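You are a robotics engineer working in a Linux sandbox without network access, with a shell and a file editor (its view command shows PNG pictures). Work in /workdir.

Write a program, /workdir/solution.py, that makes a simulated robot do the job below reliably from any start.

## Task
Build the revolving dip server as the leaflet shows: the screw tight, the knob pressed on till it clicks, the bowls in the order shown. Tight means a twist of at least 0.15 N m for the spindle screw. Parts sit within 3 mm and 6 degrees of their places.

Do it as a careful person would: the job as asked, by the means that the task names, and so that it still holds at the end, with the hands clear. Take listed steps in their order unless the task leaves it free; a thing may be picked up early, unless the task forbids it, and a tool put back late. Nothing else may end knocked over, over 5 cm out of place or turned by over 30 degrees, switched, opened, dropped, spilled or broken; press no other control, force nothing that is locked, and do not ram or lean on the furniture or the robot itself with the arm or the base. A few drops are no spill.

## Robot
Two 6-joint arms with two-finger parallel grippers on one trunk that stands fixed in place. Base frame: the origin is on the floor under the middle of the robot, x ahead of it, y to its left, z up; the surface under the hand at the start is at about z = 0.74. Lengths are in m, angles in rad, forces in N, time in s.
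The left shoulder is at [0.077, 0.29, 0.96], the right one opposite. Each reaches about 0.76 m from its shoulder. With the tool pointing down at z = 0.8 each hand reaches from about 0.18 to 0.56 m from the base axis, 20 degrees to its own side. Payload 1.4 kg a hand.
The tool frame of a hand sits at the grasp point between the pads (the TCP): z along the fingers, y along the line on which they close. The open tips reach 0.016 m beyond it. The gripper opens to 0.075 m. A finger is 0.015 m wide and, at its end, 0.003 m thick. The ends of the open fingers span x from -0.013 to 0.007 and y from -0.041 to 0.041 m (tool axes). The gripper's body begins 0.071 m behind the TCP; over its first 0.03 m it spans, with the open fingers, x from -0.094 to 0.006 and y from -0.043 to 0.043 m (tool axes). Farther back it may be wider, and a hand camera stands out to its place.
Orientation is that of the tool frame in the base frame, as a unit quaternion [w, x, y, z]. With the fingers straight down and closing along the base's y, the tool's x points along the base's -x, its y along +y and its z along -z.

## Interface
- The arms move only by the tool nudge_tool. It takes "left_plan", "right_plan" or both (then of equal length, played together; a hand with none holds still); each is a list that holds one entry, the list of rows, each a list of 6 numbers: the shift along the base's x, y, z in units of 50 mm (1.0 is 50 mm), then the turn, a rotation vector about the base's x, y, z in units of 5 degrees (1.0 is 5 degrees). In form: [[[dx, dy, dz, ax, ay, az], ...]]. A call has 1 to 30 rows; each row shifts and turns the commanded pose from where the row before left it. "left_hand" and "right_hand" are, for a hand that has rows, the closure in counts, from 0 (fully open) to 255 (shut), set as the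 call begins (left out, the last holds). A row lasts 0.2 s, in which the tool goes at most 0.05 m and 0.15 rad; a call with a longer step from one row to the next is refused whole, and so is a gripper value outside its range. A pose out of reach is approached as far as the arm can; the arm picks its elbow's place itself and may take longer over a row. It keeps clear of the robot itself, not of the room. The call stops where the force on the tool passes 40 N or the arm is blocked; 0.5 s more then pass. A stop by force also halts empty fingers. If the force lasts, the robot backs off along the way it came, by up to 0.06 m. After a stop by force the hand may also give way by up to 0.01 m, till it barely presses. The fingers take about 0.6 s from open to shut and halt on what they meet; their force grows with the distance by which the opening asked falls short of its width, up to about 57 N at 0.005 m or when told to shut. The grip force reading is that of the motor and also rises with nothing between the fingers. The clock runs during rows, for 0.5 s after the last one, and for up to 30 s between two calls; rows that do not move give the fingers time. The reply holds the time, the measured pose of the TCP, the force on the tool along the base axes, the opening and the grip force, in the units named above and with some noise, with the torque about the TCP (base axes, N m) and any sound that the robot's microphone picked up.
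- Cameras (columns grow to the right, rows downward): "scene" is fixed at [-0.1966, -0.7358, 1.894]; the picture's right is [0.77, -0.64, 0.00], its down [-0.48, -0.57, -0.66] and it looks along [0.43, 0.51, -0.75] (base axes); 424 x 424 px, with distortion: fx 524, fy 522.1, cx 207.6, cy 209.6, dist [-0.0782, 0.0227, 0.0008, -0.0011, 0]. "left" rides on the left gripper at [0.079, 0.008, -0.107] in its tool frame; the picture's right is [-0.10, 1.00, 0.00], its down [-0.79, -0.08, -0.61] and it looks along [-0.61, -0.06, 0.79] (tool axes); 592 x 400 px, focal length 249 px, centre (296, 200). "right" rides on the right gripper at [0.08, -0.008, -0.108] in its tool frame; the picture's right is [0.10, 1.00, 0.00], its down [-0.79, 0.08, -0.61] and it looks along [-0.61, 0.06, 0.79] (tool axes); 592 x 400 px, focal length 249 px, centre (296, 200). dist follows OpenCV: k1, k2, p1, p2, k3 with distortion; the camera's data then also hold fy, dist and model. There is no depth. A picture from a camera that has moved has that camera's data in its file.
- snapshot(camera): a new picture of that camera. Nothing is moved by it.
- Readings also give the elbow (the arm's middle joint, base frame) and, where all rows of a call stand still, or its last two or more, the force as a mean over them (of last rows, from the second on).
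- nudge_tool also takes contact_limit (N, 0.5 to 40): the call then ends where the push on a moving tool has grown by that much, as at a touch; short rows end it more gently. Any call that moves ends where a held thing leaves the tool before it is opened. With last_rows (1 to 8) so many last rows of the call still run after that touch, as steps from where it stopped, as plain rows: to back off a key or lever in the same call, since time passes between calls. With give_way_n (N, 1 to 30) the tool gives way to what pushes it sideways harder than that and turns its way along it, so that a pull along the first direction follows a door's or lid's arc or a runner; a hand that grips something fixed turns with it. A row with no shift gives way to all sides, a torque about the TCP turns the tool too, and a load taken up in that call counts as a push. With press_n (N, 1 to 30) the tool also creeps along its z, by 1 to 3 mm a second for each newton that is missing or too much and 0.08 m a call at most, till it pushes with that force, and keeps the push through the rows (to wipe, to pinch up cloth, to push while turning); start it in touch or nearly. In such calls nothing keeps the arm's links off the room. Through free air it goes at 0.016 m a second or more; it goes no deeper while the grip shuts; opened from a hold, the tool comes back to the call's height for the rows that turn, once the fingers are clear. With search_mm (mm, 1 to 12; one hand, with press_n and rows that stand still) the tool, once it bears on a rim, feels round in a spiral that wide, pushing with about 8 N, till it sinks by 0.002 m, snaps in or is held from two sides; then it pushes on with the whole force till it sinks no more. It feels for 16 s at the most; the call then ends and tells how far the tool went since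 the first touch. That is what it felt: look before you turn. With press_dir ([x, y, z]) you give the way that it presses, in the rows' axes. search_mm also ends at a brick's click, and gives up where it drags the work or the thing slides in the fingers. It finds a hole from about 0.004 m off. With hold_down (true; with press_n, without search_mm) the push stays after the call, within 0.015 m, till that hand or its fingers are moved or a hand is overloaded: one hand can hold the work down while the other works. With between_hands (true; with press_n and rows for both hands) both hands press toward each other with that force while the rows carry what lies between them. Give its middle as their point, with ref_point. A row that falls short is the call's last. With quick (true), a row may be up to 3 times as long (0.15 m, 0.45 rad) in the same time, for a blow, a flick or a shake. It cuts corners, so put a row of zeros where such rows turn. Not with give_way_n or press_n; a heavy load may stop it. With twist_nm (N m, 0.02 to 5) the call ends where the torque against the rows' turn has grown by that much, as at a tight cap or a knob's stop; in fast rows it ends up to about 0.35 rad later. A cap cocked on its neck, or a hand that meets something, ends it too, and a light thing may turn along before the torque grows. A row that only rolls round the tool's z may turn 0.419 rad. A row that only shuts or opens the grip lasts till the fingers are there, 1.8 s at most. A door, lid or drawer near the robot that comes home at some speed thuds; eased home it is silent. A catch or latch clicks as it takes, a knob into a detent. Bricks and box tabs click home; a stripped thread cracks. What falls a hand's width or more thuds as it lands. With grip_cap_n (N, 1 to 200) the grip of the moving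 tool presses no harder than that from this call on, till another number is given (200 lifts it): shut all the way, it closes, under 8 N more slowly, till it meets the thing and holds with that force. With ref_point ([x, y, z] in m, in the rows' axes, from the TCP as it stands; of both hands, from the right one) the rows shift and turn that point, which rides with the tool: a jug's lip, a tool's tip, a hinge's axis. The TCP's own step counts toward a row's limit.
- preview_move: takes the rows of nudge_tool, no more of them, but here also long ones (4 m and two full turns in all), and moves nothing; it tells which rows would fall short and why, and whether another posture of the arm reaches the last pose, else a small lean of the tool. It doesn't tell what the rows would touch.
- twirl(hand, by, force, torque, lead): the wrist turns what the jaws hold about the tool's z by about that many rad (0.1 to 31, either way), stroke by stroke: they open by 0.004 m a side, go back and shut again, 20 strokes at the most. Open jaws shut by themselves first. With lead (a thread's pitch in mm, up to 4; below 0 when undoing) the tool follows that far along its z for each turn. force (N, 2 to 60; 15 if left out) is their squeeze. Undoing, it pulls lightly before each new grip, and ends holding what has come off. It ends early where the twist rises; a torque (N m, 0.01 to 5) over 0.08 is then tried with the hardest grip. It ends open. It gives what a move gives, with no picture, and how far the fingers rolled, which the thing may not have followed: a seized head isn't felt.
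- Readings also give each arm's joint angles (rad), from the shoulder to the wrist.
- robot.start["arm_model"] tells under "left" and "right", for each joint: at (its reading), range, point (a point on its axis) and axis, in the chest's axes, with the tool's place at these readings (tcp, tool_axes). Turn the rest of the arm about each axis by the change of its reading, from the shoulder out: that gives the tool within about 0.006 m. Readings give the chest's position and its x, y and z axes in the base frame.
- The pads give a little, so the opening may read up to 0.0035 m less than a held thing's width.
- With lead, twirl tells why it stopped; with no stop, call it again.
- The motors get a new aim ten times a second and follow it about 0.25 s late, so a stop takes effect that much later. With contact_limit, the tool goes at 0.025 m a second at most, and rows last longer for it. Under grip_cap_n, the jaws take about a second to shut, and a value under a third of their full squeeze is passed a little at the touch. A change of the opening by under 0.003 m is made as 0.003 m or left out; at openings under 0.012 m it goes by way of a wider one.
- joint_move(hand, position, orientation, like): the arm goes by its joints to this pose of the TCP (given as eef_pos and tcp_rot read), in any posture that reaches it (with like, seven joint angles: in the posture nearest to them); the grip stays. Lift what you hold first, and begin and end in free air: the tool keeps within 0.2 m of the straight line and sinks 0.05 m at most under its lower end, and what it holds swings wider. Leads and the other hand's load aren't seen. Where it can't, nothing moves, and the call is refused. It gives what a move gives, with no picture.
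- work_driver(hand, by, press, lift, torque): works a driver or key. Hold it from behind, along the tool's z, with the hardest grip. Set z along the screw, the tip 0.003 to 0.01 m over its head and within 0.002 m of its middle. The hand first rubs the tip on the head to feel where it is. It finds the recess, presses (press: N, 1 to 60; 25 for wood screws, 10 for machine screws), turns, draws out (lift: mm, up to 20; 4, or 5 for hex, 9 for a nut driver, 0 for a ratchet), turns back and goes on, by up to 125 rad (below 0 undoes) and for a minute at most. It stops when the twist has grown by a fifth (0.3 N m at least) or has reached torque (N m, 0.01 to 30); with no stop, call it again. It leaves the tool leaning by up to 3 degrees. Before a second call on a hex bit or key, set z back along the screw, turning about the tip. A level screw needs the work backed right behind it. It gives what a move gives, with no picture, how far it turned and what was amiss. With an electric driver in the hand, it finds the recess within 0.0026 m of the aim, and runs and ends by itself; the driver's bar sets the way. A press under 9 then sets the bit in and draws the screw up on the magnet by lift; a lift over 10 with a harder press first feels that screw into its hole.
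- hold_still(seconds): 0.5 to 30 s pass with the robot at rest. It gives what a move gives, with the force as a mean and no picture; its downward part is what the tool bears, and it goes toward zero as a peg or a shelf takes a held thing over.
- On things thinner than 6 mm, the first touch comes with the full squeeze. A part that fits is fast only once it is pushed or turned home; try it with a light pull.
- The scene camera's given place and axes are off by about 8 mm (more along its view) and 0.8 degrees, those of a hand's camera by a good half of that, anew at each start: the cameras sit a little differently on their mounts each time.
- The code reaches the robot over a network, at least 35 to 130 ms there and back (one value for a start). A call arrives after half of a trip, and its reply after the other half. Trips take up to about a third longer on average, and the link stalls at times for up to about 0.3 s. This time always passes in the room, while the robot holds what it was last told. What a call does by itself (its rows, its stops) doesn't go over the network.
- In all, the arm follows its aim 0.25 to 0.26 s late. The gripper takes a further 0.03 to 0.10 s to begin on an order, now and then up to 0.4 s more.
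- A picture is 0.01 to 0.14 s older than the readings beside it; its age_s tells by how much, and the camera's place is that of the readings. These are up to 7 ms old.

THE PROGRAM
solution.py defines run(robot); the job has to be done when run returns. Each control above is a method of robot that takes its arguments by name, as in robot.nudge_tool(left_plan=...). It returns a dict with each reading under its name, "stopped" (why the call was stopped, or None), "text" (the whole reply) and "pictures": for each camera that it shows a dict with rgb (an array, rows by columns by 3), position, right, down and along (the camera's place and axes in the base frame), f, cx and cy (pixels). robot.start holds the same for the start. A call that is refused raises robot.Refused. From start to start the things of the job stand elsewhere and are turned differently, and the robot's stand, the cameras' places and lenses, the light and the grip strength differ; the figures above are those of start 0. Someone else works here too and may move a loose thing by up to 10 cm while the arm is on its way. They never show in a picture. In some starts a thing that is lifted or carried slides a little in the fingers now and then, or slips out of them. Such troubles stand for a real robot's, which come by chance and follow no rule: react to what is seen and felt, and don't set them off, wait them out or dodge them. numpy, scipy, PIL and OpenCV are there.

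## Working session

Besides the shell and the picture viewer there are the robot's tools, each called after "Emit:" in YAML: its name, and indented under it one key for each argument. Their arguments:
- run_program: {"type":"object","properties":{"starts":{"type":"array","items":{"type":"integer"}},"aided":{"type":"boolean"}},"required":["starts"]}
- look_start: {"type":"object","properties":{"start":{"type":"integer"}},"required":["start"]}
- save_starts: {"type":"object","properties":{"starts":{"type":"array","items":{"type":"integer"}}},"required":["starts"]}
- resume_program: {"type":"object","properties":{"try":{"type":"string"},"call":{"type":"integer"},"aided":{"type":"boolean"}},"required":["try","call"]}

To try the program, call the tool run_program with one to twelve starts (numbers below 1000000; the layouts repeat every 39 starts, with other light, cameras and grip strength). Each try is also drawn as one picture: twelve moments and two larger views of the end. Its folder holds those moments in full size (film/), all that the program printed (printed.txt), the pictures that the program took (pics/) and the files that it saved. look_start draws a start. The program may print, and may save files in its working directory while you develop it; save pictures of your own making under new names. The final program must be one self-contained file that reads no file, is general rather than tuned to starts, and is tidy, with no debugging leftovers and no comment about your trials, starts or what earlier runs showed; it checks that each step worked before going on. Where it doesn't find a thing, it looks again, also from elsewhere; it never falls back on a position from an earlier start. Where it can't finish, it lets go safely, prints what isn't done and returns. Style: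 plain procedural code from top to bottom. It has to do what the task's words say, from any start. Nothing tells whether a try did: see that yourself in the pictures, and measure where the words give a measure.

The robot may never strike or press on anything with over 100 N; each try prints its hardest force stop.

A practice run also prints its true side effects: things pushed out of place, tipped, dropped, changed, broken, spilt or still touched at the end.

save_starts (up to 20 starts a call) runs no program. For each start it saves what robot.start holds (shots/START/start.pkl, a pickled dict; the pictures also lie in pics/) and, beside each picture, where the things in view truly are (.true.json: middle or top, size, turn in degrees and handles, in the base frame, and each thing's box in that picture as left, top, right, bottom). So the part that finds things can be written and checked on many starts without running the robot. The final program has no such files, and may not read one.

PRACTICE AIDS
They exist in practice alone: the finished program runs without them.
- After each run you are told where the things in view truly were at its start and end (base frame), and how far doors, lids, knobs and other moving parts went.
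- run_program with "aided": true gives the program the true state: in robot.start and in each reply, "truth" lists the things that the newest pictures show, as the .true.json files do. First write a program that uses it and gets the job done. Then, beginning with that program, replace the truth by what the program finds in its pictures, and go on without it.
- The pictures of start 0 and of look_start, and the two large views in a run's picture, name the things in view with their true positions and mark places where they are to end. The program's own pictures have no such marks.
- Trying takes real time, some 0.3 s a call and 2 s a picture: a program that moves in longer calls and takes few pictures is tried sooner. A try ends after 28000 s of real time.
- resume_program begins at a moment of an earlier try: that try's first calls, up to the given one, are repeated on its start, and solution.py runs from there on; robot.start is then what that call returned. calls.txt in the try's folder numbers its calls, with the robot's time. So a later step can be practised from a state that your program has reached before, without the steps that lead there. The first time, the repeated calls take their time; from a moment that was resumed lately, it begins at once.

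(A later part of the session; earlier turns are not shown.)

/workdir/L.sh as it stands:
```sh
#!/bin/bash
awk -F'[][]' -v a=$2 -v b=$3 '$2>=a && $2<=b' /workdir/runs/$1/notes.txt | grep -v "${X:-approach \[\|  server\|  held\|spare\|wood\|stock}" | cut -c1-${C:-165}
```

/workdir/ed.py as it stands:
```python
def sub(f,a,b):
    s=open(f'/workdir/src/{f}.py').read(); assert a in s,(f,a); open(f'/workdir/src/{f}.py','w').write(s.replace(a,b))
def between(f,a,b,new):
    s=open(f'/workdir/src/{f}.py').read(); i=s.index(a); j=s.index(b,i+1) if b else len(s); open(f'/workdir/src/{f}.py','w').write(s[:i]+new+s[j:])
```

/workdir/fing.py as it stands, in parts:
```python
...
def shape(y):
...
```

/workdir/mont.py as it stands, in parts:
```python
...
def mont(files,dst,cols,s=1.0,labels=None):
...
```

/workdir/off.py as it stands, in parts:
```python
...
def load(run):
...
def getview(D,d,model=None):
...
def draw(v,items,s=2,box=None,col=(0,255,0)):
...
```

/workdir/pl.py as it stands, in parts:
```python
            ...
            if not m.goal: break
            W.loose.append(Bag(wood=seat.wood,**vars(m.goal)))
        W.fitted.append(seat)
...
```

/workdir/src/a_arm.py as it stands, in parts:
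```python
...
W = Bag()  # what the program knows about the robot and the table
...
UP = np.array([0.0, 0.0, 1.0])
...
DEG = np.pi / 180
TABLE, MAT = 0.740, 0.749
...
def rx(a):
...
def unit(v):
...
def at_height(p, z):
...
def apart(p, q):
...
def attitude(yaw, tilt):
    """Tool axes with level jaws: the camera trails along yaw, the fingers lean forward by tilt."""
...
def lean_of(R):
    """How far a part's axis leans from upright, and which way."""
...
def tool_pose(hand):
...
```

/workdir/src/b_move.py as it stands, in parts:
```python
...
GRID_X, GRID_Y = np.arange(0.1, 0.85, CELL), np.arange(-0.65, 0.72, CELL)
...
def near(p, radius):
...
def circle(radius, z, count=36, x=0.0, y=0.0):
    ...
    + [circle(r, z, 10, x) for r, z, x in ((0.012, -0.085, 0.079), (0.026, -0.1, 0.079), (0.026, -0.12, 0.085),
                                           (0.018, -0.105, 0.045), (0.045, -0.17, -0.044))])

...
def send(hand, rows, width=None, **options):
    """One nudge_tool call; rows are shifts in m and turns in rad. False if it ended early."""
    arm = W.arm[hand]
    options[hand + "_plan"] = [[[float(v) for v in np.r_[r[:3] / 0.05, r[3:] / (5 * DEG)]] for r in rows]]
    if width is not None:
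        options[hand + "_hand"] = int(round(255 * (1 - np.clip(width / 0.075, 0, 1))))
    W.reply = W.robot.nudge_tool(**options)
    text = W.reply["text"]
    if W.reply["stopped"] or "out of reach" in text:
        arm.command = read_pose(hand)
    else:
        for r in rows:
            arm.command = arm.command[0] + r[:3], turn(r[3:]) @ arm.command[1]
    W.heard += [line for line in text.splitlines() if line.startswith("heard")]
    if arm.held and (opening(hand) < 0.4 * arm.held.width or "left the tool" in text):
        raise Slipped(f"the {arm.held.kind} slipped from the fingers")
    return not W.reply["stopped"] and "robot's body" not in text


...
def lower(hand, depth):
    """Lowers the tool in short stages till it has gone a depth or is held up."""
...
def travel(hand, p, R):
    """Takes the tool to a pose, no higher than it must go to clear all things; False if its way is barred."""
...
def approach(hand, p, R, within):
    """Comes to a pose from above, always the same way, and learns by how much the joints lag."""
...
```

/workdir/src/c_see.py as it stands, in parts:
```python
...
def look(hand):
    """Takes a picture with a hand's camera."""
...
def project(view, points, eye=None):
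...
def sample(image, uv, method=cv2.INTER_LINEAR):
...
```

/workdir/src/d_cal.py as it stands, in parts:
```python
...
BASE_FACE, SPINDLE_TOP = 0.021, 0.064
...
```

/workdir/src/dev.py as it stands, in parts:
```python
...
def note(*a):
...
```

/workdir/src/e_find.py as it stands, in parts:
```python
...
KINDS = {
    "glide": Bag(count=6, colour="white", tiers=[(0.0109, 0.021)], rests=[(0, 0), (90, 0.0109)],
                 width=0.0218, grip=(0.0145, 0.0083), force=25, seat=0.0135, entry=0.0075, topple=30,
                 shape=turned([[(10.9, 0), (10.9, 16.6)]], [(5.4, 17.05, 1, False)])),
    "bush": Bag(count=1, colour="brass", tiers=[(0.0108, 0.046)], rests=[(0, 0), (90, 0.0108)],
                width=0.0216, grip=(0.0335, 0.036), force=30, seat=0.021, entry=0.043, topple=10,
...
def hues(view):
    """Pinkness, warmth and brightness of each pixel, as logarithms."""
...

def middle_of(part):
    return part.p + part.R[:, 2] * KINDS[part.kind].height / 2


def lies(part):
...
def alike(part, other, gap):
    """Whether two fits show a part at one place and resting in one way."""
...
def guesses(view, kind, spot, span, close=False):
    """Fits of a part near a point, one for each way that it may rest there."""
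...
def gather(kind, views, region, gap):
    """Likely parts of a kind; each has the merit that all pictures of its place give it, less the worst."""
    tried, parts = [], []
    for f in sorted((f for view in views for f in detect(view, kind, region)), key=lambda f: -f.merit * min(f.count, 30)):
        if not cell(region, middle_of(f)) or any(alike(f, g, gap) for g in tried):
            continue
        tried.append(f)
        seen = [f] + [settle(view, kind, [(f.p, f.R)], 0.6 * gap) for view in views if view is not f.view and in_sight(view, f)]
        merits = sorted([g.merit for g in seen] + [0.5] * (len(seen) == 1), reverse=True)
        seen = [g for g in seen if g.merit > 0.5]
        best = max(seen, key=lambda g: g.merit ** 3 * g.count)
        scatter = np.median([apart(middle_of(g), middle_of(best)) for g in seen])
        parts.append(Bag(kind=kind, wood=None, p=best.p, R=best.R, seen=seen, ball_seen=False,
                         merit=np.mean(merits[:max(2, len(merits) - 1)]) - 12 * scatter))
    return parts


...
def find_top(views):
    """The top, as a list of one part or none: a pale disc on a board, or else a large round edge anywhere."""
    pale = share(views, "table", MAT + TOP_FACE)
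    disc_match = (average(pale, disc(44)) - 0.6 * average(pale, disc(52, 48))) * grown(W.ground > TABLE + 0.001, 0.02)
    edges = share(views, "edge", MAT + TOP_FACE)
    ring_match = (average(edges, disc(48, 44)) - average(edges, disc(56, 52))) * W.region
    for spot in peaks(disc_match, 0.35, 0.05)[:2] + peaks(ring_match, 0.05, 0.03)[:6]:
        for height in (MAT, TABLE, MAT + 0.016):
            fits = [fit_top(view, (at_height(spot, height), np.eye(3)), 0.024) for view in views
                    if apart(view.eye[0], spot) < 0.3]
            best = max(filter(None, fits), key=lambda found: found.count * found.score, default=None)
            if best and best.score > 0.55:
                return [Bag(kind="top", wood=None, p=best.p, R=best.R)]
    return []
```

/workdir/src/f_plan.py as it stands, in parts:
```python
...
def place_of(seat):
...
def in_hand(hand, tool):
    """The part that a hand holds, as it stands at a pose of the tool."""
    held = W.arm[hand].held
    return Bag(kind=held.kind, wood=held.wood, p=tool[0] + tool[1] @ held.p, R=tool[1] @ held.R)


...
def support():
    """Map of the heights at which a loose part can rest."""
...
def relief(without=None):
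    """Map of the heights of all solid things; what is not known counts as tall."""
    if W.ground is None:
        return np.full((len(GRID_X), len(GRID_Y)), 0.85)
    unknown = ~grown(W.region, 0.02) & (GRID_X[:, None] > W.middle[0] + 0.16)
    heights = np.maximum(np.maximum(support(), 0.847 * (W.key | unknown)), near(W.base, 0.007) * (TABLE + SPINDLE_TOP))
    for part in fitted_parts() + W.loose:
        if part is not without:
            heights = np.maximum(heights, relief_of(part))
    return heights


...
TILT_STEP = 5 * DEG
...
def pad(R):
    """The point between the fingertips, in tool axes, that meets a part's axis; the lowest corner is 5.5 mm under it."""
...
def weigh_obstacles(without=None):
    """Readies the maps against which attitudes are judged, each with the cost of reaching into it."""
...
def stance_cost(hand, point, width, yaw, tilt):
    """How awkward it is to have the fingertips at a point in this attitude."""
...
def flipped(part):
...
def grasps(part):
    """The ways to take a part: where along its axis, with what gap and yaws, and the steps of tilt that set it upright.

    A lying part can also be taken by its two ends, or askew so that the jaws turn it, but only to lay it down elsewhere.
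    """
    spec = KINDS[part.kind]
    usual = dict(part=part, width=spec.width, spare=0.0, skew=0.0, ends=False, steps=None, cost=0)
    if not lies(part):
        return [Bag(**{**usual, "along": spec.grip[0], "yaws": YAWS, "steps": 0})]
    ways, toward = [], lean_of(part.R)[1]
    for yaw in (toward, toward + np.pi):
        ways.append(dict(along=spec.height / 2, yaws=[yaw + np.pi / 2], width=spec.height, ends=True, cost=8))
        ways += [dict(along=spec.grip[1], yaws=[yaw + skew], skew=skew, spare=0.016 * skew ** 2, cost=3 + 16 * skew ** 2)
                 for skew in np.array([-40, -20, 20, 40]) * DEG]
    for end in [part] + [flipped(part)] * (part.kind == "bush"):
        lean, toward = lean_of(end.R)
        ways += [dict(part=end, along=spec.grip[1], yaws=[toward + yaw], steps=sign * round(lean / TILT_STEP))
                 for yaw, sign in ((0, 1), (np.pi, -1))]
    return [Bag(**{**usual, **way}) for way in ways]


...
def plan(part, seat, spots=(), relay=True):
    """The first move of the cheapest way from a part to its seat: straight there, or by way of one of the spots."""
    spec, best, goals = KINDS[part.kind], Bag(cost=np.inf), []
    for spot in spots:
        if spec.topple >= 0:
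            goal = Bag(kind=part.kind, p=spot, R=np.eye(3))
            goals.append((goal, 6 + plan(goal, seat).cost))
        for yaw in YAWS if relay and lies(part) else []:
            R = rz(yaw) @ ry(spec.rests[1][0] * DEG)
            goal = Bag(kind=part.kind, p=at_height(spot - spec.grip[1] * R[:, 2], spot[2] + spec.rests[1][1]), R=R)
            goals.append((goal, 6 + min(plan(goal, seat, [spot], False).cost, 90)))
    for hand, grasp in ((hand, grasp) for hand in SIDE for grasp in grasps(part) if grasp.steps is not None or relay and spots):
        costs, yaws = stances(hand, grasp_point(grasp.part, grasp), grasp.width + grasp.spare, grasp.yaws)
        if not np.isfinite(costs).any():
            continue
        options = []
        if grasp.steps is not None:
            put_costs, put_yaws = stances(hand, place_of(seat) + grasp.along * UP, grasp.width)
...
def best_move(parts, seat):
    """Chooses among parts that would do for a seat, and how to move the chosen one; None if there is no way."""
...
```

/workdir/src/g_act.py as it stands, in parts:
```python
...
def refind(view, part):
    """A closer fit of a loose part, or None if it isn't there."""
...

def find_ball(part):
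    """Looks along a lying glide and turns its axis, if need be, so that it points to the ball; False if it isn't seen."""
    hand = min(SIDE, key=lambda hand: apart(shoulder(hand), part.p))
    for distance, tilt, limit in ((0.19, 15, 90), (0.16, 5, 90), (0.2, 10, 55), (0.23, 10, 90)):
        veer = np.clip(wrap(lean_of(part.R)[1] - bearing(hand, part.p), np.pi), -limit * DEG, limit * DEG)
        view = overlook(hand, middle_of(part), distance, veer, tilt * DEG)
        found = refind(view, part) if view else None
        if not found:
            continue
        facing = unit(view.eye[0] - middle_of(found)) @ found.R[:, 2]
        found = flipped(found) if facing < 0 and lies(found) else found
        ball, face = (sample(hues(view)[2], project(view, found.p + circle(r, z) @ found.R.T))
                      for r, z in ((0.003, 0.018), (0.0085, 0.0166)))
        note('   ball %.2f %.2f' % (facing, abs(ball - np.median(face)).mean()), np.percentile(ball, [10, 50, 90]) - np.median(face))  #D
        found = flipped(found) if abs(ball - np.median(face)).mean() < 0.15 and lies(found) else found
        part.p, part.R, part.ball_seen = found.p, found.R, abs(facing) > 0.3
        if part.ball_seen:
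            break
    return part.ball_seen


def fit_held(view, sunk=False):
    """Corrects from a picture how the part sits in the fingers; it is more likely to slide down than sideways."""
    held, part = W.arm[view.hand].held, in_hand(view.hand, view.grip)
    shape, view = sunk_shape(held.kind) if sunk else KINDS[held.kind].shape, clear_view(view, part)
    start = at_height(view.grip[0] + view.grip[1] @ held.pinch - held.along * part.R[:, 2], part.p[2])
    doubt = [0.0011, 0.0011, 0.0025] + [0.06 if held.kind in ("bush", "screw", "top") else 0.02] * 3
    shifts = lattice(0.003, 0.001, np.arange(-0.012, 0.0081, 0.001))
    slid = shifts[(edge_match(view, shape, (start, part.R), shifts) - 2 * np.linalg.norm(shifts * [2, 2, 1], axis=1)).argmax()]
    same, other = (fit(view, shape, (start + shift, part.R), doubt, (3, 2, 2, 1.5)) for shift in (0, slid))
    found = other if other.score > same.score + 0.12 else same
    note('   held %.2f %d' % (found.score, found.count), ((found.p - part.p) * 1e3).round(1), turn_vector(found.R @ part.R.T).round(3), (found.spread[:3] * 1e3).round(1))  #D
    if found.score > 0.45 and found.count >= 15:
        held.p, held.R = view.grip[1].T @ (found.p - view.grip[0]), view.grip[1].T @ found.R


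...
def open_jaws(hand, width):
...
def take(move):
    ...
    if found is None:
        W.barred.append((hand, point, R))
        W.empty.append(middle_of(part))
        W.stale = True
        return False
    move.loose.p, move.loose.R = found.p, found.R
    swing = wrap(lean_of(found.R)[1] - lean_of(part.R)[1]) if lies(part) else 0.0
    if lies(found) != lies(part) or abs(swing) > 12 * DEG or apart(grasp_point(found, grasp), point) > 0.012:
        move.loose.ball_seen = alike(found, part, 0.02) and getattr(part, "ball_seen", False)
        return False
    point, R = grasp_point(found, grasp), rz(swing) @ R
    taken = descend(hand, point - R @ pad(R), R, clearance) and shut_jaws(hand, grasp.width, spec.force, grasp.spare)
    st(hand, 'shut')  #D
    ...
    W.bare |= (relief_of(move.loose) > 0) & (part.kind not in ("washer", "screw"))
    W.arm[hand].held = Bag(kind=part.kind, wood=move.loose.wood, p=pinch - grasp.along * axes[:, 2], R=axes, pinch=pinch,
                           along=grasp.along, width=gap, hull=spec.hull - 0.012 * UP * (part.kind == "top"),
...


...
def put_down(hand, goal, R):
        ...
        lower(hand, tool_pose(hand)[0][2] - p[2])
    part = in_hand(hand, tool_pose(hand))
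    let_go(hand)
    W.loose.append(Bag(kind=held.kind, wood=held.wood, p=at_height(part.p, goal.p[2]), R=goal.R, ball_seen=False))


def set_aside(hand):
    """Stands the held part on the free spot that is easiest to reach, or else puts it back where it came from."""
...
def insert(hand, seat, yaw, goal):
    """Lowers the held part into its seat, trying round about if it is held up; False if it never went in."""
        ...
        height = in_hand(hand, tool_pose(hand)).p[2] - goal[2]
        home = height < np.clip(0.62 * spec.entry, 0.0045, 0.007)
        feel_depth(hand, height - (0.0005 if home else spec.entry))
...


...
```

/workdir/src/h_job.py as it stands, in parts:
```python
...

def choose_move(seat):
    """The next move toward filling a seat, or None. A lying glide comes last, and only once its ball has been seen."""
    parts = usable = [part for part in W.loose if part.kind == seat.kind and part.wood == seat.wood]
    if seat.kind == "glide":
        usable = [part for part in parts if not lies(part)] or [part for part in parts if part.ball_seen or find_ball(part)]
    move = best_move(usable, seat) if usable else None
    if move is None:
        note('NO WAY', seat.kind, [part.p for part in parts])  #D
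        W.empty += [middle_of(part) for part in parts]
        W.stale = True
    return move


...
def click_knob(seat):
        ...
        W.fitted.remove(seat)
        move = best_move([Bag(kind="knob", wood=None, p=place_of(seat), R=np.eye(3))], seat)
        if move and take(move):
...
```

View /workdir/v/a.png

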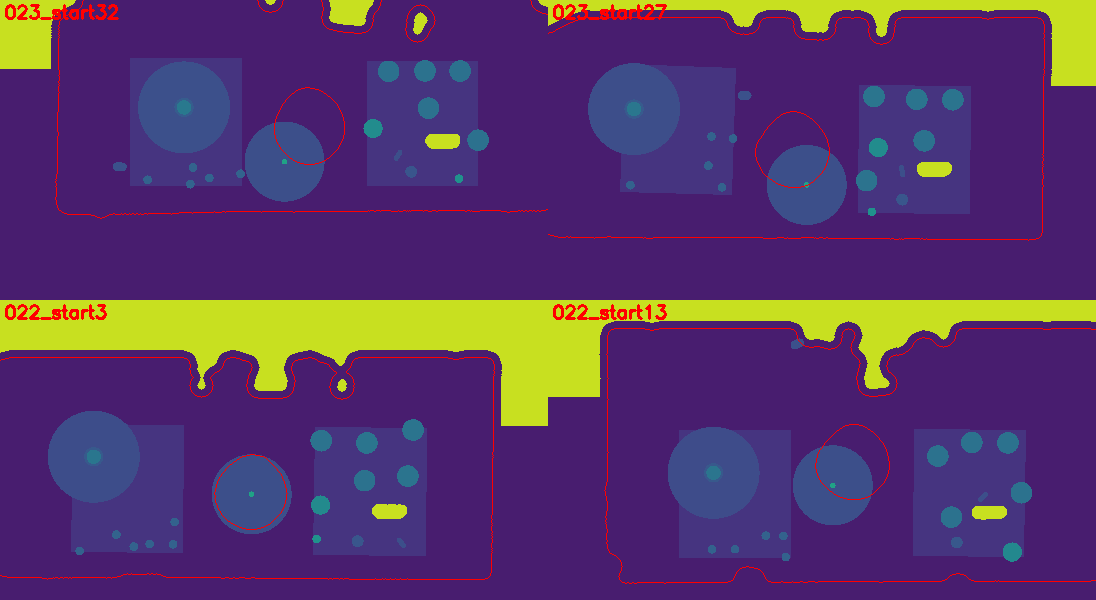

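```bash
cd /workdir && python3 - <<'E'
import sys; sys.path.insert(0,'/workdir')
from ed import *
sub('f_plan','''    heights = np.maximum(np.maximum(support(), 0.847 * (W.key | unknown)), near(W.base, 0.007) * (TABLE + SPINDLE_TOP))
''','''    heights = np.maximum(np.maximum(support(), 0.847 * (W.key | unknown)), near(W.base, 0.007) * (TABLE + SPINDLE_TOP))
    heights[:, abs(GRID_Y - W.middle[1]) > 0.585] = 0.885  # furniture beside the table
''')
sub('a_arm','(0.018, -0.105, 0.045), (0.045, -0.17, -0.044))','(0.018, -0.105, 0.045), (0.055, -0.14, -0.044), (0.05, -0.18, -0.044))')
sub('b_move','''return not W.reply["stopped"] and "robot's body" not in text''','''return not (W.reply["stopped"] or "robot's body" in text or "leant on" in text)''')
sub('g_act','''        home = height < np.clip''','''        if seat.kind in ("bush", "top") and 0.006 < height < spec.entry - 0.009 and apart(in_hand(hand, tool_pose(hand)).p, goal) < 0.005:
            lower(hand, height)  # it binds in the fingers, and slides the rest of the way once it is let go
            return True
        home = height < np.clip''')
E
for r in 023_start32 023_start27 022_start3; do grep "stroke\|MISSED" runs/$r/notes.txt | tail -8 | cut -c1-160; echo; done
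```

```text
[959] stroke 147 5.29 [0.01, -0.02, 0.06] 0.0116 49.5000 [(109.0, [0.797, 0.823]), (-9.0, [0.74, 0.804])]
[972] stroke 146 5.70 [0.03, 0.03, 0.12] 0.0116 49.9000 [(33.0, [0.796, 0.822]), (-9.0, [0.74, 0.804])]
[984] stroke 146 6.10 [-0.04, 0.02, 0.18] 0.0122 49.9000 [(13.0, [0.796, 0.822]), (-9.0, [0.74, 0.804])]
[997] stroke 146 6.51 [0.06, 0.03, 0.2] 0.0120 50.0000 [(9.0, [0.796, 0.822]), (-9.0, [0.74, 0.804])]
[1008] stroke 80 6.73 [0.04, -0.03, 0.02] 0.0120 49.8000 [(7.0, [0.796, 0.822]), (-9.0, [0.74, 0.804])]
[1019] stroke 145 7.13 [0.04, -0.04, 0.25] 0.0120 50.3000 [(4.0, [0.796, 0.822]), (-9.0, [0.74, 0.804])]
[1030] stroke 17 7.18 [0.05, 0.01, -0.01] 0.0118 50.2000 [(3.0, [0.796, 0.822]), (-9.0, [0.74, 0.804])]
[1041] stroke 17 7.23 [0.04, 0.02, 0.01] 0.0118 50.2000 [(3.0, [0.796, 0.822]), (-9.0, [0.74, 0.804])]

[645] stroke 175 3.39 [-0.01, -0.01, 0.06] 0.0119 24.1000 [(44.0, [0.799, 0.825]), (7.0, [0.74, 0.804])]
[656] stroke 174 3.88 [0.1, 0.03, 0.06] 0.0119 28.5000 [(-132.0, [0.798, 0.824]), (7.0, [0.74, 0.804])]
[668] stroke 175 4.36 [-0.07, -0.01, 0.0] 0.0121 27.8000 [(51.0, [0.798, 0.824]), (7.0, [0.74, 0.804])]
[679] stroke 174 4.85 [0.08, 0.05, 0.06] 0.0121 59.2000 [(-123.0, [0.797, 0.823]), (7.0, [0.74, 0.804])]
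[691] stroke 174 5.33 [0.14, 0.16, 0.05] 0.0121 59.4000 [(64.0, [0.797, 0.823]), (7.0, [0.74, 0.804])]
[704] stroke 94 5.59 [0.06, 0.05, -0.06] 0.0115 59.0000 [(3.0, [0.796, 0.822]), (7.0, [0.74, 0.804])]
[717] stroke 60 5.75 [0.0, 0.0, -0.08] 0.0115 59.4000 [(-22.0, [0.796, 0.822]), (7.0, [0.74, 0.804])]
[729] stroke 15 5.80 [0.06, 0.08, -0.01] 0.0115 58.7000 [(-34.0, [0.796, 0.822]), (7.0, [0.74, 0.804])]

[528] stroke 175 3.88 [-0.02, -0.08, 0.06] 0.0122 26.6000 [(-66.0, [0.798, 0.824]), (166.0, [0.74, 0.804])]
[539] stroke 175 4.36 [0.03, 0.06, 0.04] 0.0122 25.6000 [(120.0, [0.798, 0.824]), (166.0, [0.74, 0.804])]
[552] stroke 174 4.85 [-0.04, -0.11, 0.1] 0.0118 49.9000 [(-52.0, [0.797, 0.823]), (166.0, [0.74, 0.804])]
[564] stroke 174 5.33 [0.06, -0.06, 0.1] 0.0118 50.6000 [(137.0, [0.797, 0.823]), (166.0, [0.74, 0.804])]
[576] stroke 85 5.57 [0.06, -0.04, 0.03] 0.0118 50.2000 [(76.0, [0.796, 0.822]), (166.0, [0.74, 0.804])]
[588] stroke 43 5.69 [0.05, 0.01, -0.05] 0.0115 50.0000 [(56.0, [0.796, 0.822]), (166.0, [0.74, 0.804])]
[599] stroke 48 5.82 [0.02, -0.06, -0.05] 0.0115 49.6000 [(51.0, [0.796, 0.822]), (166.0, [0.74, 0.804])]
[610] stroke 61 5.99 [0.0, -0.04, 0.01] 0.0118 50.2000 [(43.0, [0.796, 0.822]), (166.0, [0.74, 0.804])]
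Traceback (most recent call last):
  File "<stdin>", line 7, in <module>
  File "/workdir/ed.py", line 2, in sub
    s=open(f'/workdir/src/{f}.py').read(); assert a in s,(f,a); open(f'/workdir/src/{f}.py','w').write(s.replace(a,b))
                                                  ^^^^^^
AssertionError: ('a_arm', '(0.018, -0.105, 0.045), (0.045, -0.17, -0.044))')
```

```bash
cd /workdir && grep -c "furniture" src/f_plan.py && python3 - <<'E'
import sys; sys.path.insert(0,'/workdir')
from ed import *
sub('a_arm','(0.045, -0.17, -0.044))','(0.055, -0.14, -0.044), (0.05, -0.18, -0.044))')
sub('b_move','''return not W.reply["stopped"] and "robot's body" not in text''','''return not (W.reply["stopped"] or "robot's body" in text or "leant on" in text)''')
sub('g_act','''        home = height < np.clip''','''        if seat.kind in ("bush", "top") and 0.006 < height < spec.entry - 0.009 and apart(in_hand(hand, tool_pose(hand)).p, goal) < 0.005:
            lower(hand, height)  # it binds in the fingers, and slides the rest of the way once it is let go
            return True
        home = height < np.clip''')
E
sed -n '/^def insert/,/^def sits/p' src/g_act.py | head -36; ./L.sh 023_start27 284 400 | grep -v "lowered left\|grasp\|shut" | cut -c1-140 | head -40
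```

```text
1
def insert(hand, seat, yaw, goal):
    """Lowers the held part into its seat, trying round about if it is held up; False if it never went in."""
    spec, held = KINDS[seat.kind], W.arm[hand].held
    for along, across in RETRIES:
        offset = rz(yaw) @ [along / 1000, across / 1000, spec.entry + 0.006]
        for _ in range(4):
            R = upright(hand, yaw)
            approach(hand, goal + offset - R @ held.p, R, 0.001)
            seen = sight_seat(hand, seat)
            goal, part = seen.p if seen else goal, in_hand(hand, tool_pose(hand))
            truth('hover', seat.kind, part, goal)  #D
            if apart(part.p, goal + offset) < 0.0013 and part.R[2, 2] > np.cos(3 * DEG):
                break
        if apart(part.p, goal + offset) > 0.005:
            return False
        lower(hand, part.p[2] - goal[2] + 0.003)
        st(hand, 'lowered')  #D
        seen = sight_seat(hand, seat, True)
        goal = seen.p if seen else goal
        truth('lowered', seat.kind, in_hand(hand, tool_pose(hand)), goal)  #D
        height = in_hand(hand, tool_pose(hand)).p[2] - goal[2]
        home = height < np.clip(0.62 * spec.entry, 0.0045, 0.007)
        feel_depth(hand, height - (0.0005 if home else spec.entry))
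        if home and apart(in_hand(hand, tool_pose(hand)).p, goal) < (0.0022 if seat.kind == "washer" else 0.005):
            return True
        rise(hand, spec.entry + 0.008 - height)
    return False


def sits(view, seat):
[285]    sits 0.85 34 0.70 [0.4 0.  0.9] [ 0.004 -0.006  0.001]
[285]    released glide err [-0.7 -5.   1.3] tilt 0 1 z [0.754, 0.775]
[285] ===== 5 glide t=407
[288]    refind 0.82 57 [-3.4 -0.5  0.2] [ 90. -89.]
[288]    ball -0.48 0.35 [-0.5346 -0.4383 -0.0436]
[288] move glide left 38.5 [0.607 0.216 0.751] [-69.  35.  15.  35.  20.] [0.431 0.385 0.76 ]
[293]    refind 0.10 10 [11.3  7.4 -0. ] [ 90. -62.]
[293]    refind glide NONE
[293] SEARCH glide
[355]    refind 0.78 49 [-1.7  2.3 -0.6] [90. 47.]
[355]    ball -0.44 0.15 [-0.2608 -0.1523  0.0788]
[355] move glide left 25.4 [0.536 0.201 0.75 ] [47. 15. 45. 15.  0.] [0.309 0.334 0.751]
[360]    refind 0.83 75 [-2.9 -3.   0.5] [  90. -132.]
[360]    refind glide err [-3.3 -4.3 -0. ] tilt 90 90 z [0.737, 0.765]
[370]    lifted glide err [0.8 0.  0.1] tilt 89 91 z [0.761, 0.788]
[380]    refind 0.82 63 [-4.5 -4.8  0.2] [  90. -135.]
[380]    ball -0.41 0.23 [-0.2974 -0.2205 -0.1944]
[380] move glide left 16.6 [0.32  0.345 0.751] [ 45.  40.  -0. -30.   0.] [0.313 0.28  0.74 ]
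[385]    refind 0.83 67 [ 5.1  5.  -0.7] [90. 42.]
[385]    refind glide err [ 1.8  0.8 -0.6] tilt 90 90 z [0.738, 0.764]
[392]    lifted glide err [ 0.7 -2.  -0.6] tilt 89 91 z [0.755, 0.781]
[398] move glide left 0.5 [0.309 0.28  0.74 ] [-15.  10. -30.  10.   0.] NoneTraceback (most recent call last):
  File "<stdin>", line 3, in <module>
  File "/workdir/ed.py", line 2, in sub
    s=open(f'/workdir/src/{f}.py').read(); assert a in s,(f,a); open(f'/workdir/src/{f}.py','w').write(s.replace(a,b))
                                                  ^^^^^^
AssertionError: ('a_arm', '(0.045, -0.17, -0.044))')
```

```bash
cd /workdir && python3 - <<'E'
import sys; sys.path.insert(0,'/workdir')
from ed import *
sub('b_move','(0.045, -0.17, -0.044))','(0.055, -0.14, -0.044), (0.05, -0.18, -0.044))')
sub('b_move','''return not W.reply["stopped"] and "robot's body" not in text''','''return not (W.reply["stopped"] or "robot's body" in text or "leant on" in text)''')
sub('g_act','''        height = in_hand(hand, tool_pose(hand)).p[2] - goal[2]
''','''        part = in_hand(hand, tool_pose(hand))
        height = part.p[2] - goal[2]
        if seat.kind in ("bush", "top") and 0.006 < height < spec.entry - 0.009 and apart(part.p, goal) < 0.005:
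            lower(hand, height)  # it binds while it is held, and slides the rest of the way once it is let go
            return True
''')
E
cat > t.py <<'E'
from off import *
import re
ims=[];labs=[]
for r in sorted(os.path.basename(r) for r in glob.glob('runs/02[1-9]*') if os.path.exists(r+'/log.pkl')):
    N=open('runs/'+r+'/notes.txt').read(); ns=re.findall(r'\[(\d+)\]    ball (\S+) (\S+)',N)
    if not ns: continue
    D=load(r)
    for n,fa,c in ns:
        n=int(n); v=getview(D,n,D['by'][n]['model'])
        T=[t for t in v.truth if 'glide' in t['name'] and t['tilt']>45]
        if not T: continue
        t=min(T,key=lambda t:apart(t['centre'],v.grip[0]))
        f=max(guesses(v,'glide',np.array(t['centre']),.02,True),key=lambda f:f.merit*lies(f))
        u=project(v,middle_of(f)[None])[0].round().astype(int); h=28; box=(u[0]-h,u[1]-h,u[0]+h,u[1]+h)
        ims.append(draw(v,[],4,box)); labs.append('%s %d %s'%(r[1:3]+r[9:],n,c))
mont(ims,'v/a.png',6,1.0,labs)
E
python3 t.py
```

```text
(no output)
```

View /workdir/v/a.png

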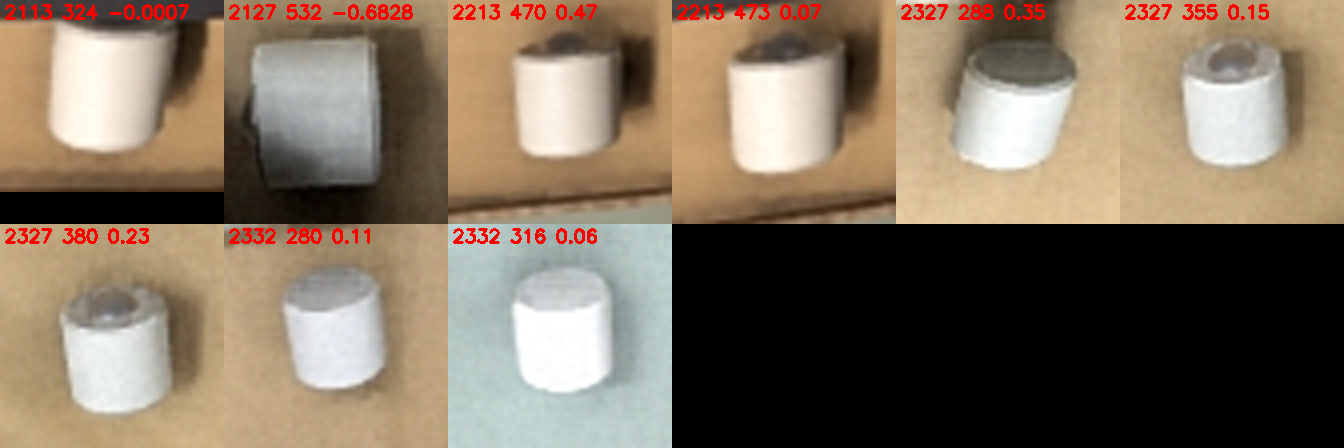

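```bash
cd /workdir && python3 - <<'E'
import sys; sys.path.insert(0,'/workdir')
from ed import *
between('f_plan','def flipped(','def grasps(','''def flipped(part):
    """A glide or bush with its ends exchanged."""
    length = KINDS[part.kind].shape.bodies[0][-1][1]
    return Bag(**{**vars(part), "p": part.p + part.R[:, 2] * length, "R": part.R @ rx(np.pi)})


''')
E
cat > t.py <<'E'
from off import *
import re
ims=[];labs=[]
for r in sorted(os.path.basename(r) for r in glob.glob('runs/02[1-9]*') if os.path.exists(r+'/log.pkl')):
    N=open('runs/'+r+'/notes.txt').read(); ns=re.findall(r'\[(\d+)\]    ball (\S+) (\S+)',N)+re.findall(r'\[(\d+)\]    refind (glide) err .* tilt (9\d|8\d)',N)
    if not ns: continue
    D=load(r)
    for n,fa,c in ns:
        n=int(n); v=getview(D,n,D['by'][n]['model'])
        T=[t for t in v.truth if 'glide' in t['name'] and t['tilt']>45]
        if not T: continue
        t=min(T,key=lambda t:apart(t['centre'],v.grip[0]))
        f=max(guesses(v,'glide',np.array(t['centre']),.02,True),key=lambda f:f.merit*lies(f))
        if unit(v.eye[0]-middle_of(f))@f.R[:,2]<0: f=flipped(f)
        fa=unit(v.eye[0]-f.p-.0166*f.R[:,2])@f.R[:,2]
        P=f.p+np.vstack([circle(q,.0166,24) for q in (.002,.004,.006,.007)])@f.R.T
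        val=sample(hues(v)[2],project(v,P))
        u=project(v,middle_of(f)[None])[0].round().astype(int); h=36; box=(u[0]-h,u[1]-h,u[0]+h,u[1]+h)
        im=draw(v,[],3,box)
        for q in project(v,P[-24:]): cv2.circle(im,tuple(np.round((q-[max(0,box[0]),max(0,box[1])]+.5)*3-.5).astype(int).tolist()),0,(0,255,0),-1)
        ims.append(cv2.copyMakeBorder(im,0,216-im.shape[0],0,216-im.shape[1],0)); labs.append('%d f%.2f sd%.3f'%(n,fa,val.std()))
mont(ims,'v/a.png',7,1.0,labs)
E
python3 t.py
```

```text
(no output)
```

View /workdir/v/a.png

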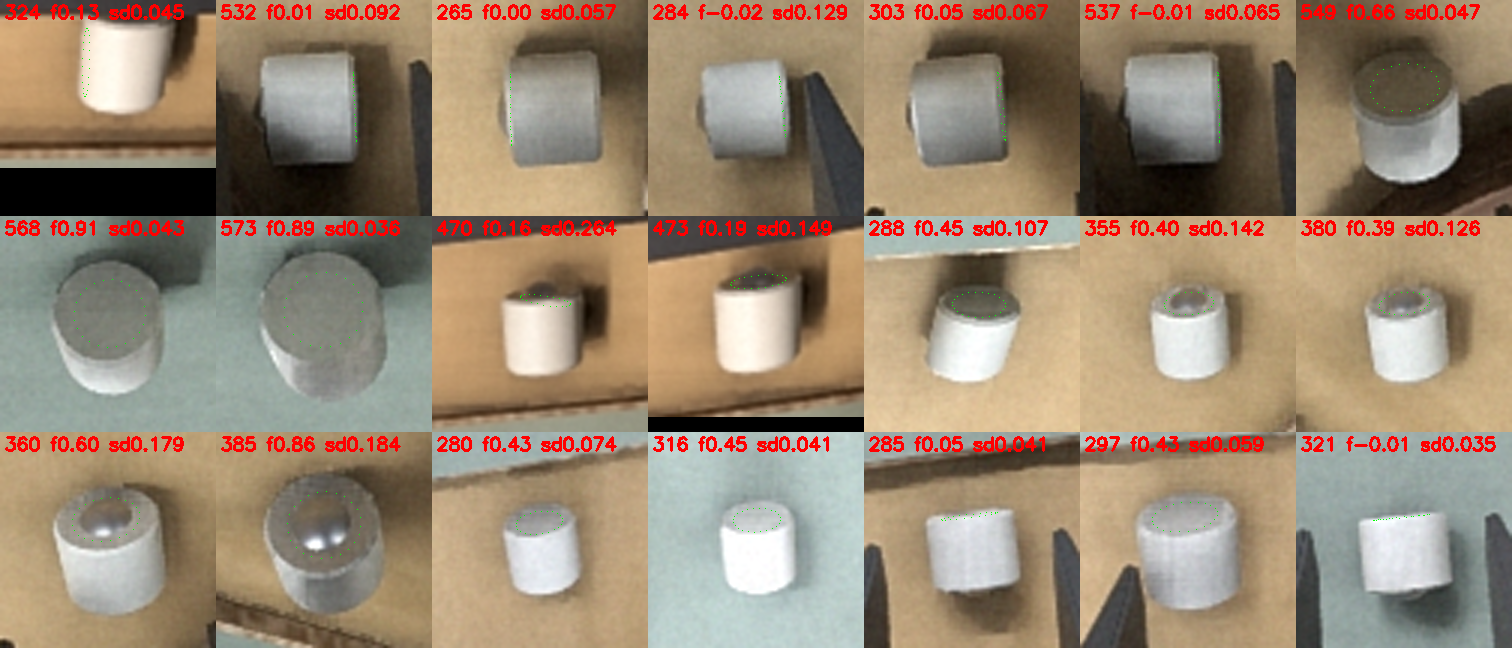

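```bash
cd /workdir && python3 - <<'E'
import sys; sys.path.insert(0,'/workdir')
from ed import *
between('g_act','def find_ball(','def fit_held(','''def find_ball(part):
    """Looks closely at one end of a lying glide, if a hand can, and turns its axis so that it points to the ball."""
    weigh_obstacles(part)
    point, axis = middle_of(part) + 0.035 * UP, lean_of(part.R)[1]
    ways = sorted((stance_cost(hand, point, 0.022, axis + a * DEG, tilt) + 12 * np.sin(a * DEG) ** 2, hand, axis + a * DEG, tilt)
                  for hand in SIDE for a in (-30, 0, 30, 150, 180, 210) for tilt in (25 * DEG, 35 * DEG))
    for cost, hand, yaw, tilt in ways[:3]:
        R = attitude(yaw, tilt)
        if cost > 40:
            return
        open_jaws(hand, 0.03)
        view = travel(hand, point - R @ pad(R), R) and approach(hand, point - R @ pad(R), R, 0.01) and look(hand)
        found = view and refind(view, part)
        if not (found and lies(found)):
            continue
        facing = unit(view.eye[0] - middle_of(found)) @ found.R[:, 2]
        found = flipped(found) if facing < 0 else found
        face = found.p + np.vstack([circle(r, 0.0166, 24) for r in (0.002, 0.004, 0.006, 0.007)]) @ found.R.T
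        contrast = sample(hues(view)[2], project(view, face)).std()
        note('   ball %.2f %.3f' % (facing, contrast))  #D
        if abs(facing) > 0.55 and not 0.08 < contrast < 0.12:
            found = found if contrast > 0.1 else flipped(found)
            part.p, part.R, part.ball_seen = found.p, found.R, True
            return


''')
sub('g_act','''        move.loose.ball_seen = alike(found, part, 0.02) and getattr(part, "ball_seen", False)
''','''        move.loose.ball_seen &= alike(found, part, 0.02)
''')
sub('g_act','''Bag(kind=part.kind, wood=move.loose.wood, p=pinch''','''Bag(kind=part.kind, loose=move.loose, p=pinch''')
sub('g_act','''    W.loose.append(Bag(kind=held.kind, wood=held.wood, p=at_height(part.p, goal.p[2]), R=goal.R, ball_seen=False))
''','''    held.loose.p, held.loose.R = at_height(part.p, goal.p[2]), goal.R
    W.loose.append(held.loose)
''')
sub('f_plan','Bag(kind=held.kind, wood=held.wood, p=tool[0]','Bag(kind=held.kind, p=tool[0]')
sub('f_plan','''        ways += [dict(part=end, along=spec.grip[1], yaws=[toward + yaw], steps=sign * round(lean / TILT_STEP))
                 for yaw, sign in ((0, 1), (np.pi, -1))]''','''        known = part.kind != "glide" or part.ball_seen
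        ways += [dict(part=end, along=spec.grip[1], yaws=[toward + yaw], steps=sign * round(lean / TILT_STEP) if known else None)
                 for yaw, sign in ((0, 1), (np.pi, -1))]''')
sub('f_plan','''spot[2] + spec.rests[1][1]), R=R)''','''spot[2] + spec.rests[1][1]), R=R, ball_seen=True)''')
sub('f_plan','''but only to lay it down elsewhere.
''','''but only to lay it down elsewhere.
    The same goes for a glide as long as it isn't known which end has the ball.
''')
sub('e_find','''return [Bag(kind="top", wood=None, p=best.p, R=best.R)]''','''return [loose_part("top", best.p, best.R)]''')
sub('e_find','''        parts.append(Bag(kind=kind, wood=None, p=best.p, R=best.R, seen=seen, ball_seen=False,
                         merit=np.mean(merits[:max(2, len(merits) - 1)]) - 12 * scatter))''','''        merit = np.mean(merits[:max(2, len(merits) - 1)]) - 12 * scatter
        parts.append(loose_part(kind, best.p, best.R, seen=seen, merit=merit))''')
sub('e_find','''def middle_of(part):''','''def loose_part(kind, p, R, **more):
    return Bag(kind=kind, p=p, R=R, wood=None, ball_seen=False, **more)


def middle_of(part):''')
sub('h_job','''best_move([Bag(kind="knob", wood=None, p=place_of(seat), R=np.eye(3))], seat)''','''best_move([loose_part("knob", place_of(seat), np.eye(3))], seat)''')
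between('h_job','def choose_move(','    if move is None:','''def choose_move(seat):
    """The next move toward filling a seat, or None. Glides that lie come last."""
    parts = [part for part in W.loose if part.kind == seat.kind and part.wood == seat.wood]
    if seat.kind == "glide":
        parts = [part for part in parts if not lies(part)] or parts
        for part in parts:
            if lies(part) and not part.ball_seen:
                find_ball(part)
    move = best_move(parts, seat) if parts else None
''')
E
grep -n "\.wood\|ball_seen" src/[a-h]_*.py | cut -c1-130; sed -i 's/W.loose.append(Bag(wood=seat.wood,\*\*vars(m.goal)))/W.loose.append(Bag(**{"wood":seat.wood,**vars(m.goal),"ball_seen":True}))/' pl.py; timeout 550 python3 pl.py 13 32 24 2>&1 | cut -c1-330
```

```text
src/e_find.py:110:    return Bag(kind=kind, p=p, R=R, wood=None, ball_seen=False, **more)
src/e_find.py:273:    names, tones = [name for name in WOODS if not any(seat.wood == name for seat in W.fitted)], []
src/e_find.py:283:        bowls[i].wood = names[j]
src/f_plan.py:180:        known = part.kind != "glide" or part.ball_seen
src/f_plan.py:210:            goal = Bag(kind=part.kind, p=at_height(spot - spec.grip[1] * R[:, 2], spot[2] + spec.rests[1][1]), R
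src/g_act.py:58:            part.p, part.R, part.ball_seen = found.p, found.R, True
src/g_act.py:127:        move.loose.ball_seen &= alike(found, part, 0.02)
src/h_job.py:109:    parts = [part for part in W.loose if part.kind == seat.kind and part.wood == seat.wood]
src/h_job.py:113:            if lies(part) and not part.ball_seen:
src/h_job.py:194:        raise Unfinished(f"the {seat.wood + ' ' if seat.wood else ''}{seat.kind} could not be fitted")
017_start13 [ 0.439 -0.049  0.74 ] [0.384 0.006 0.74 ] 712 0.076 0.000
   glide l 38 [ 34 -25 -25]>[0.33 0.16]L; glide l 16 [-33  45 -35]>[0.26 0.07]; screw r 12 [-31 -20  60] 28s
017_start32 [ 0.525 -0.056  0.74 ] [ 0.435 -0.001  0.74 ] 287 0.147 0.041
   glide l 29 [67  5  5]>[0.42 0.28]L; glide l 19 [ 77 -35  35]>[ 0.39 -0.15]; screw r 19 [-36  20  20]>[ 0.61 -0.28]L; screw r 10 [-17  45 -35]; bowl r 10 [27 40 40] 25s
022_start13 [ 0.439 -0.05   0.74 ] [0.384 0.005 0.74 ] 876 0.075 0.000
Traceback (most recent call last):
  File "/workdir/pl.py", line 16, in <module>
    m=best_move([p for p in W.loose if p.kind==seat.kind and p.wood==seat.wood],seat)
  File "/workdir/src/f_plan.py", line 245, in best_move
    best = min(moves, key=lambda move: move.cost)
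ValueError: min() iterable argument is empty
```

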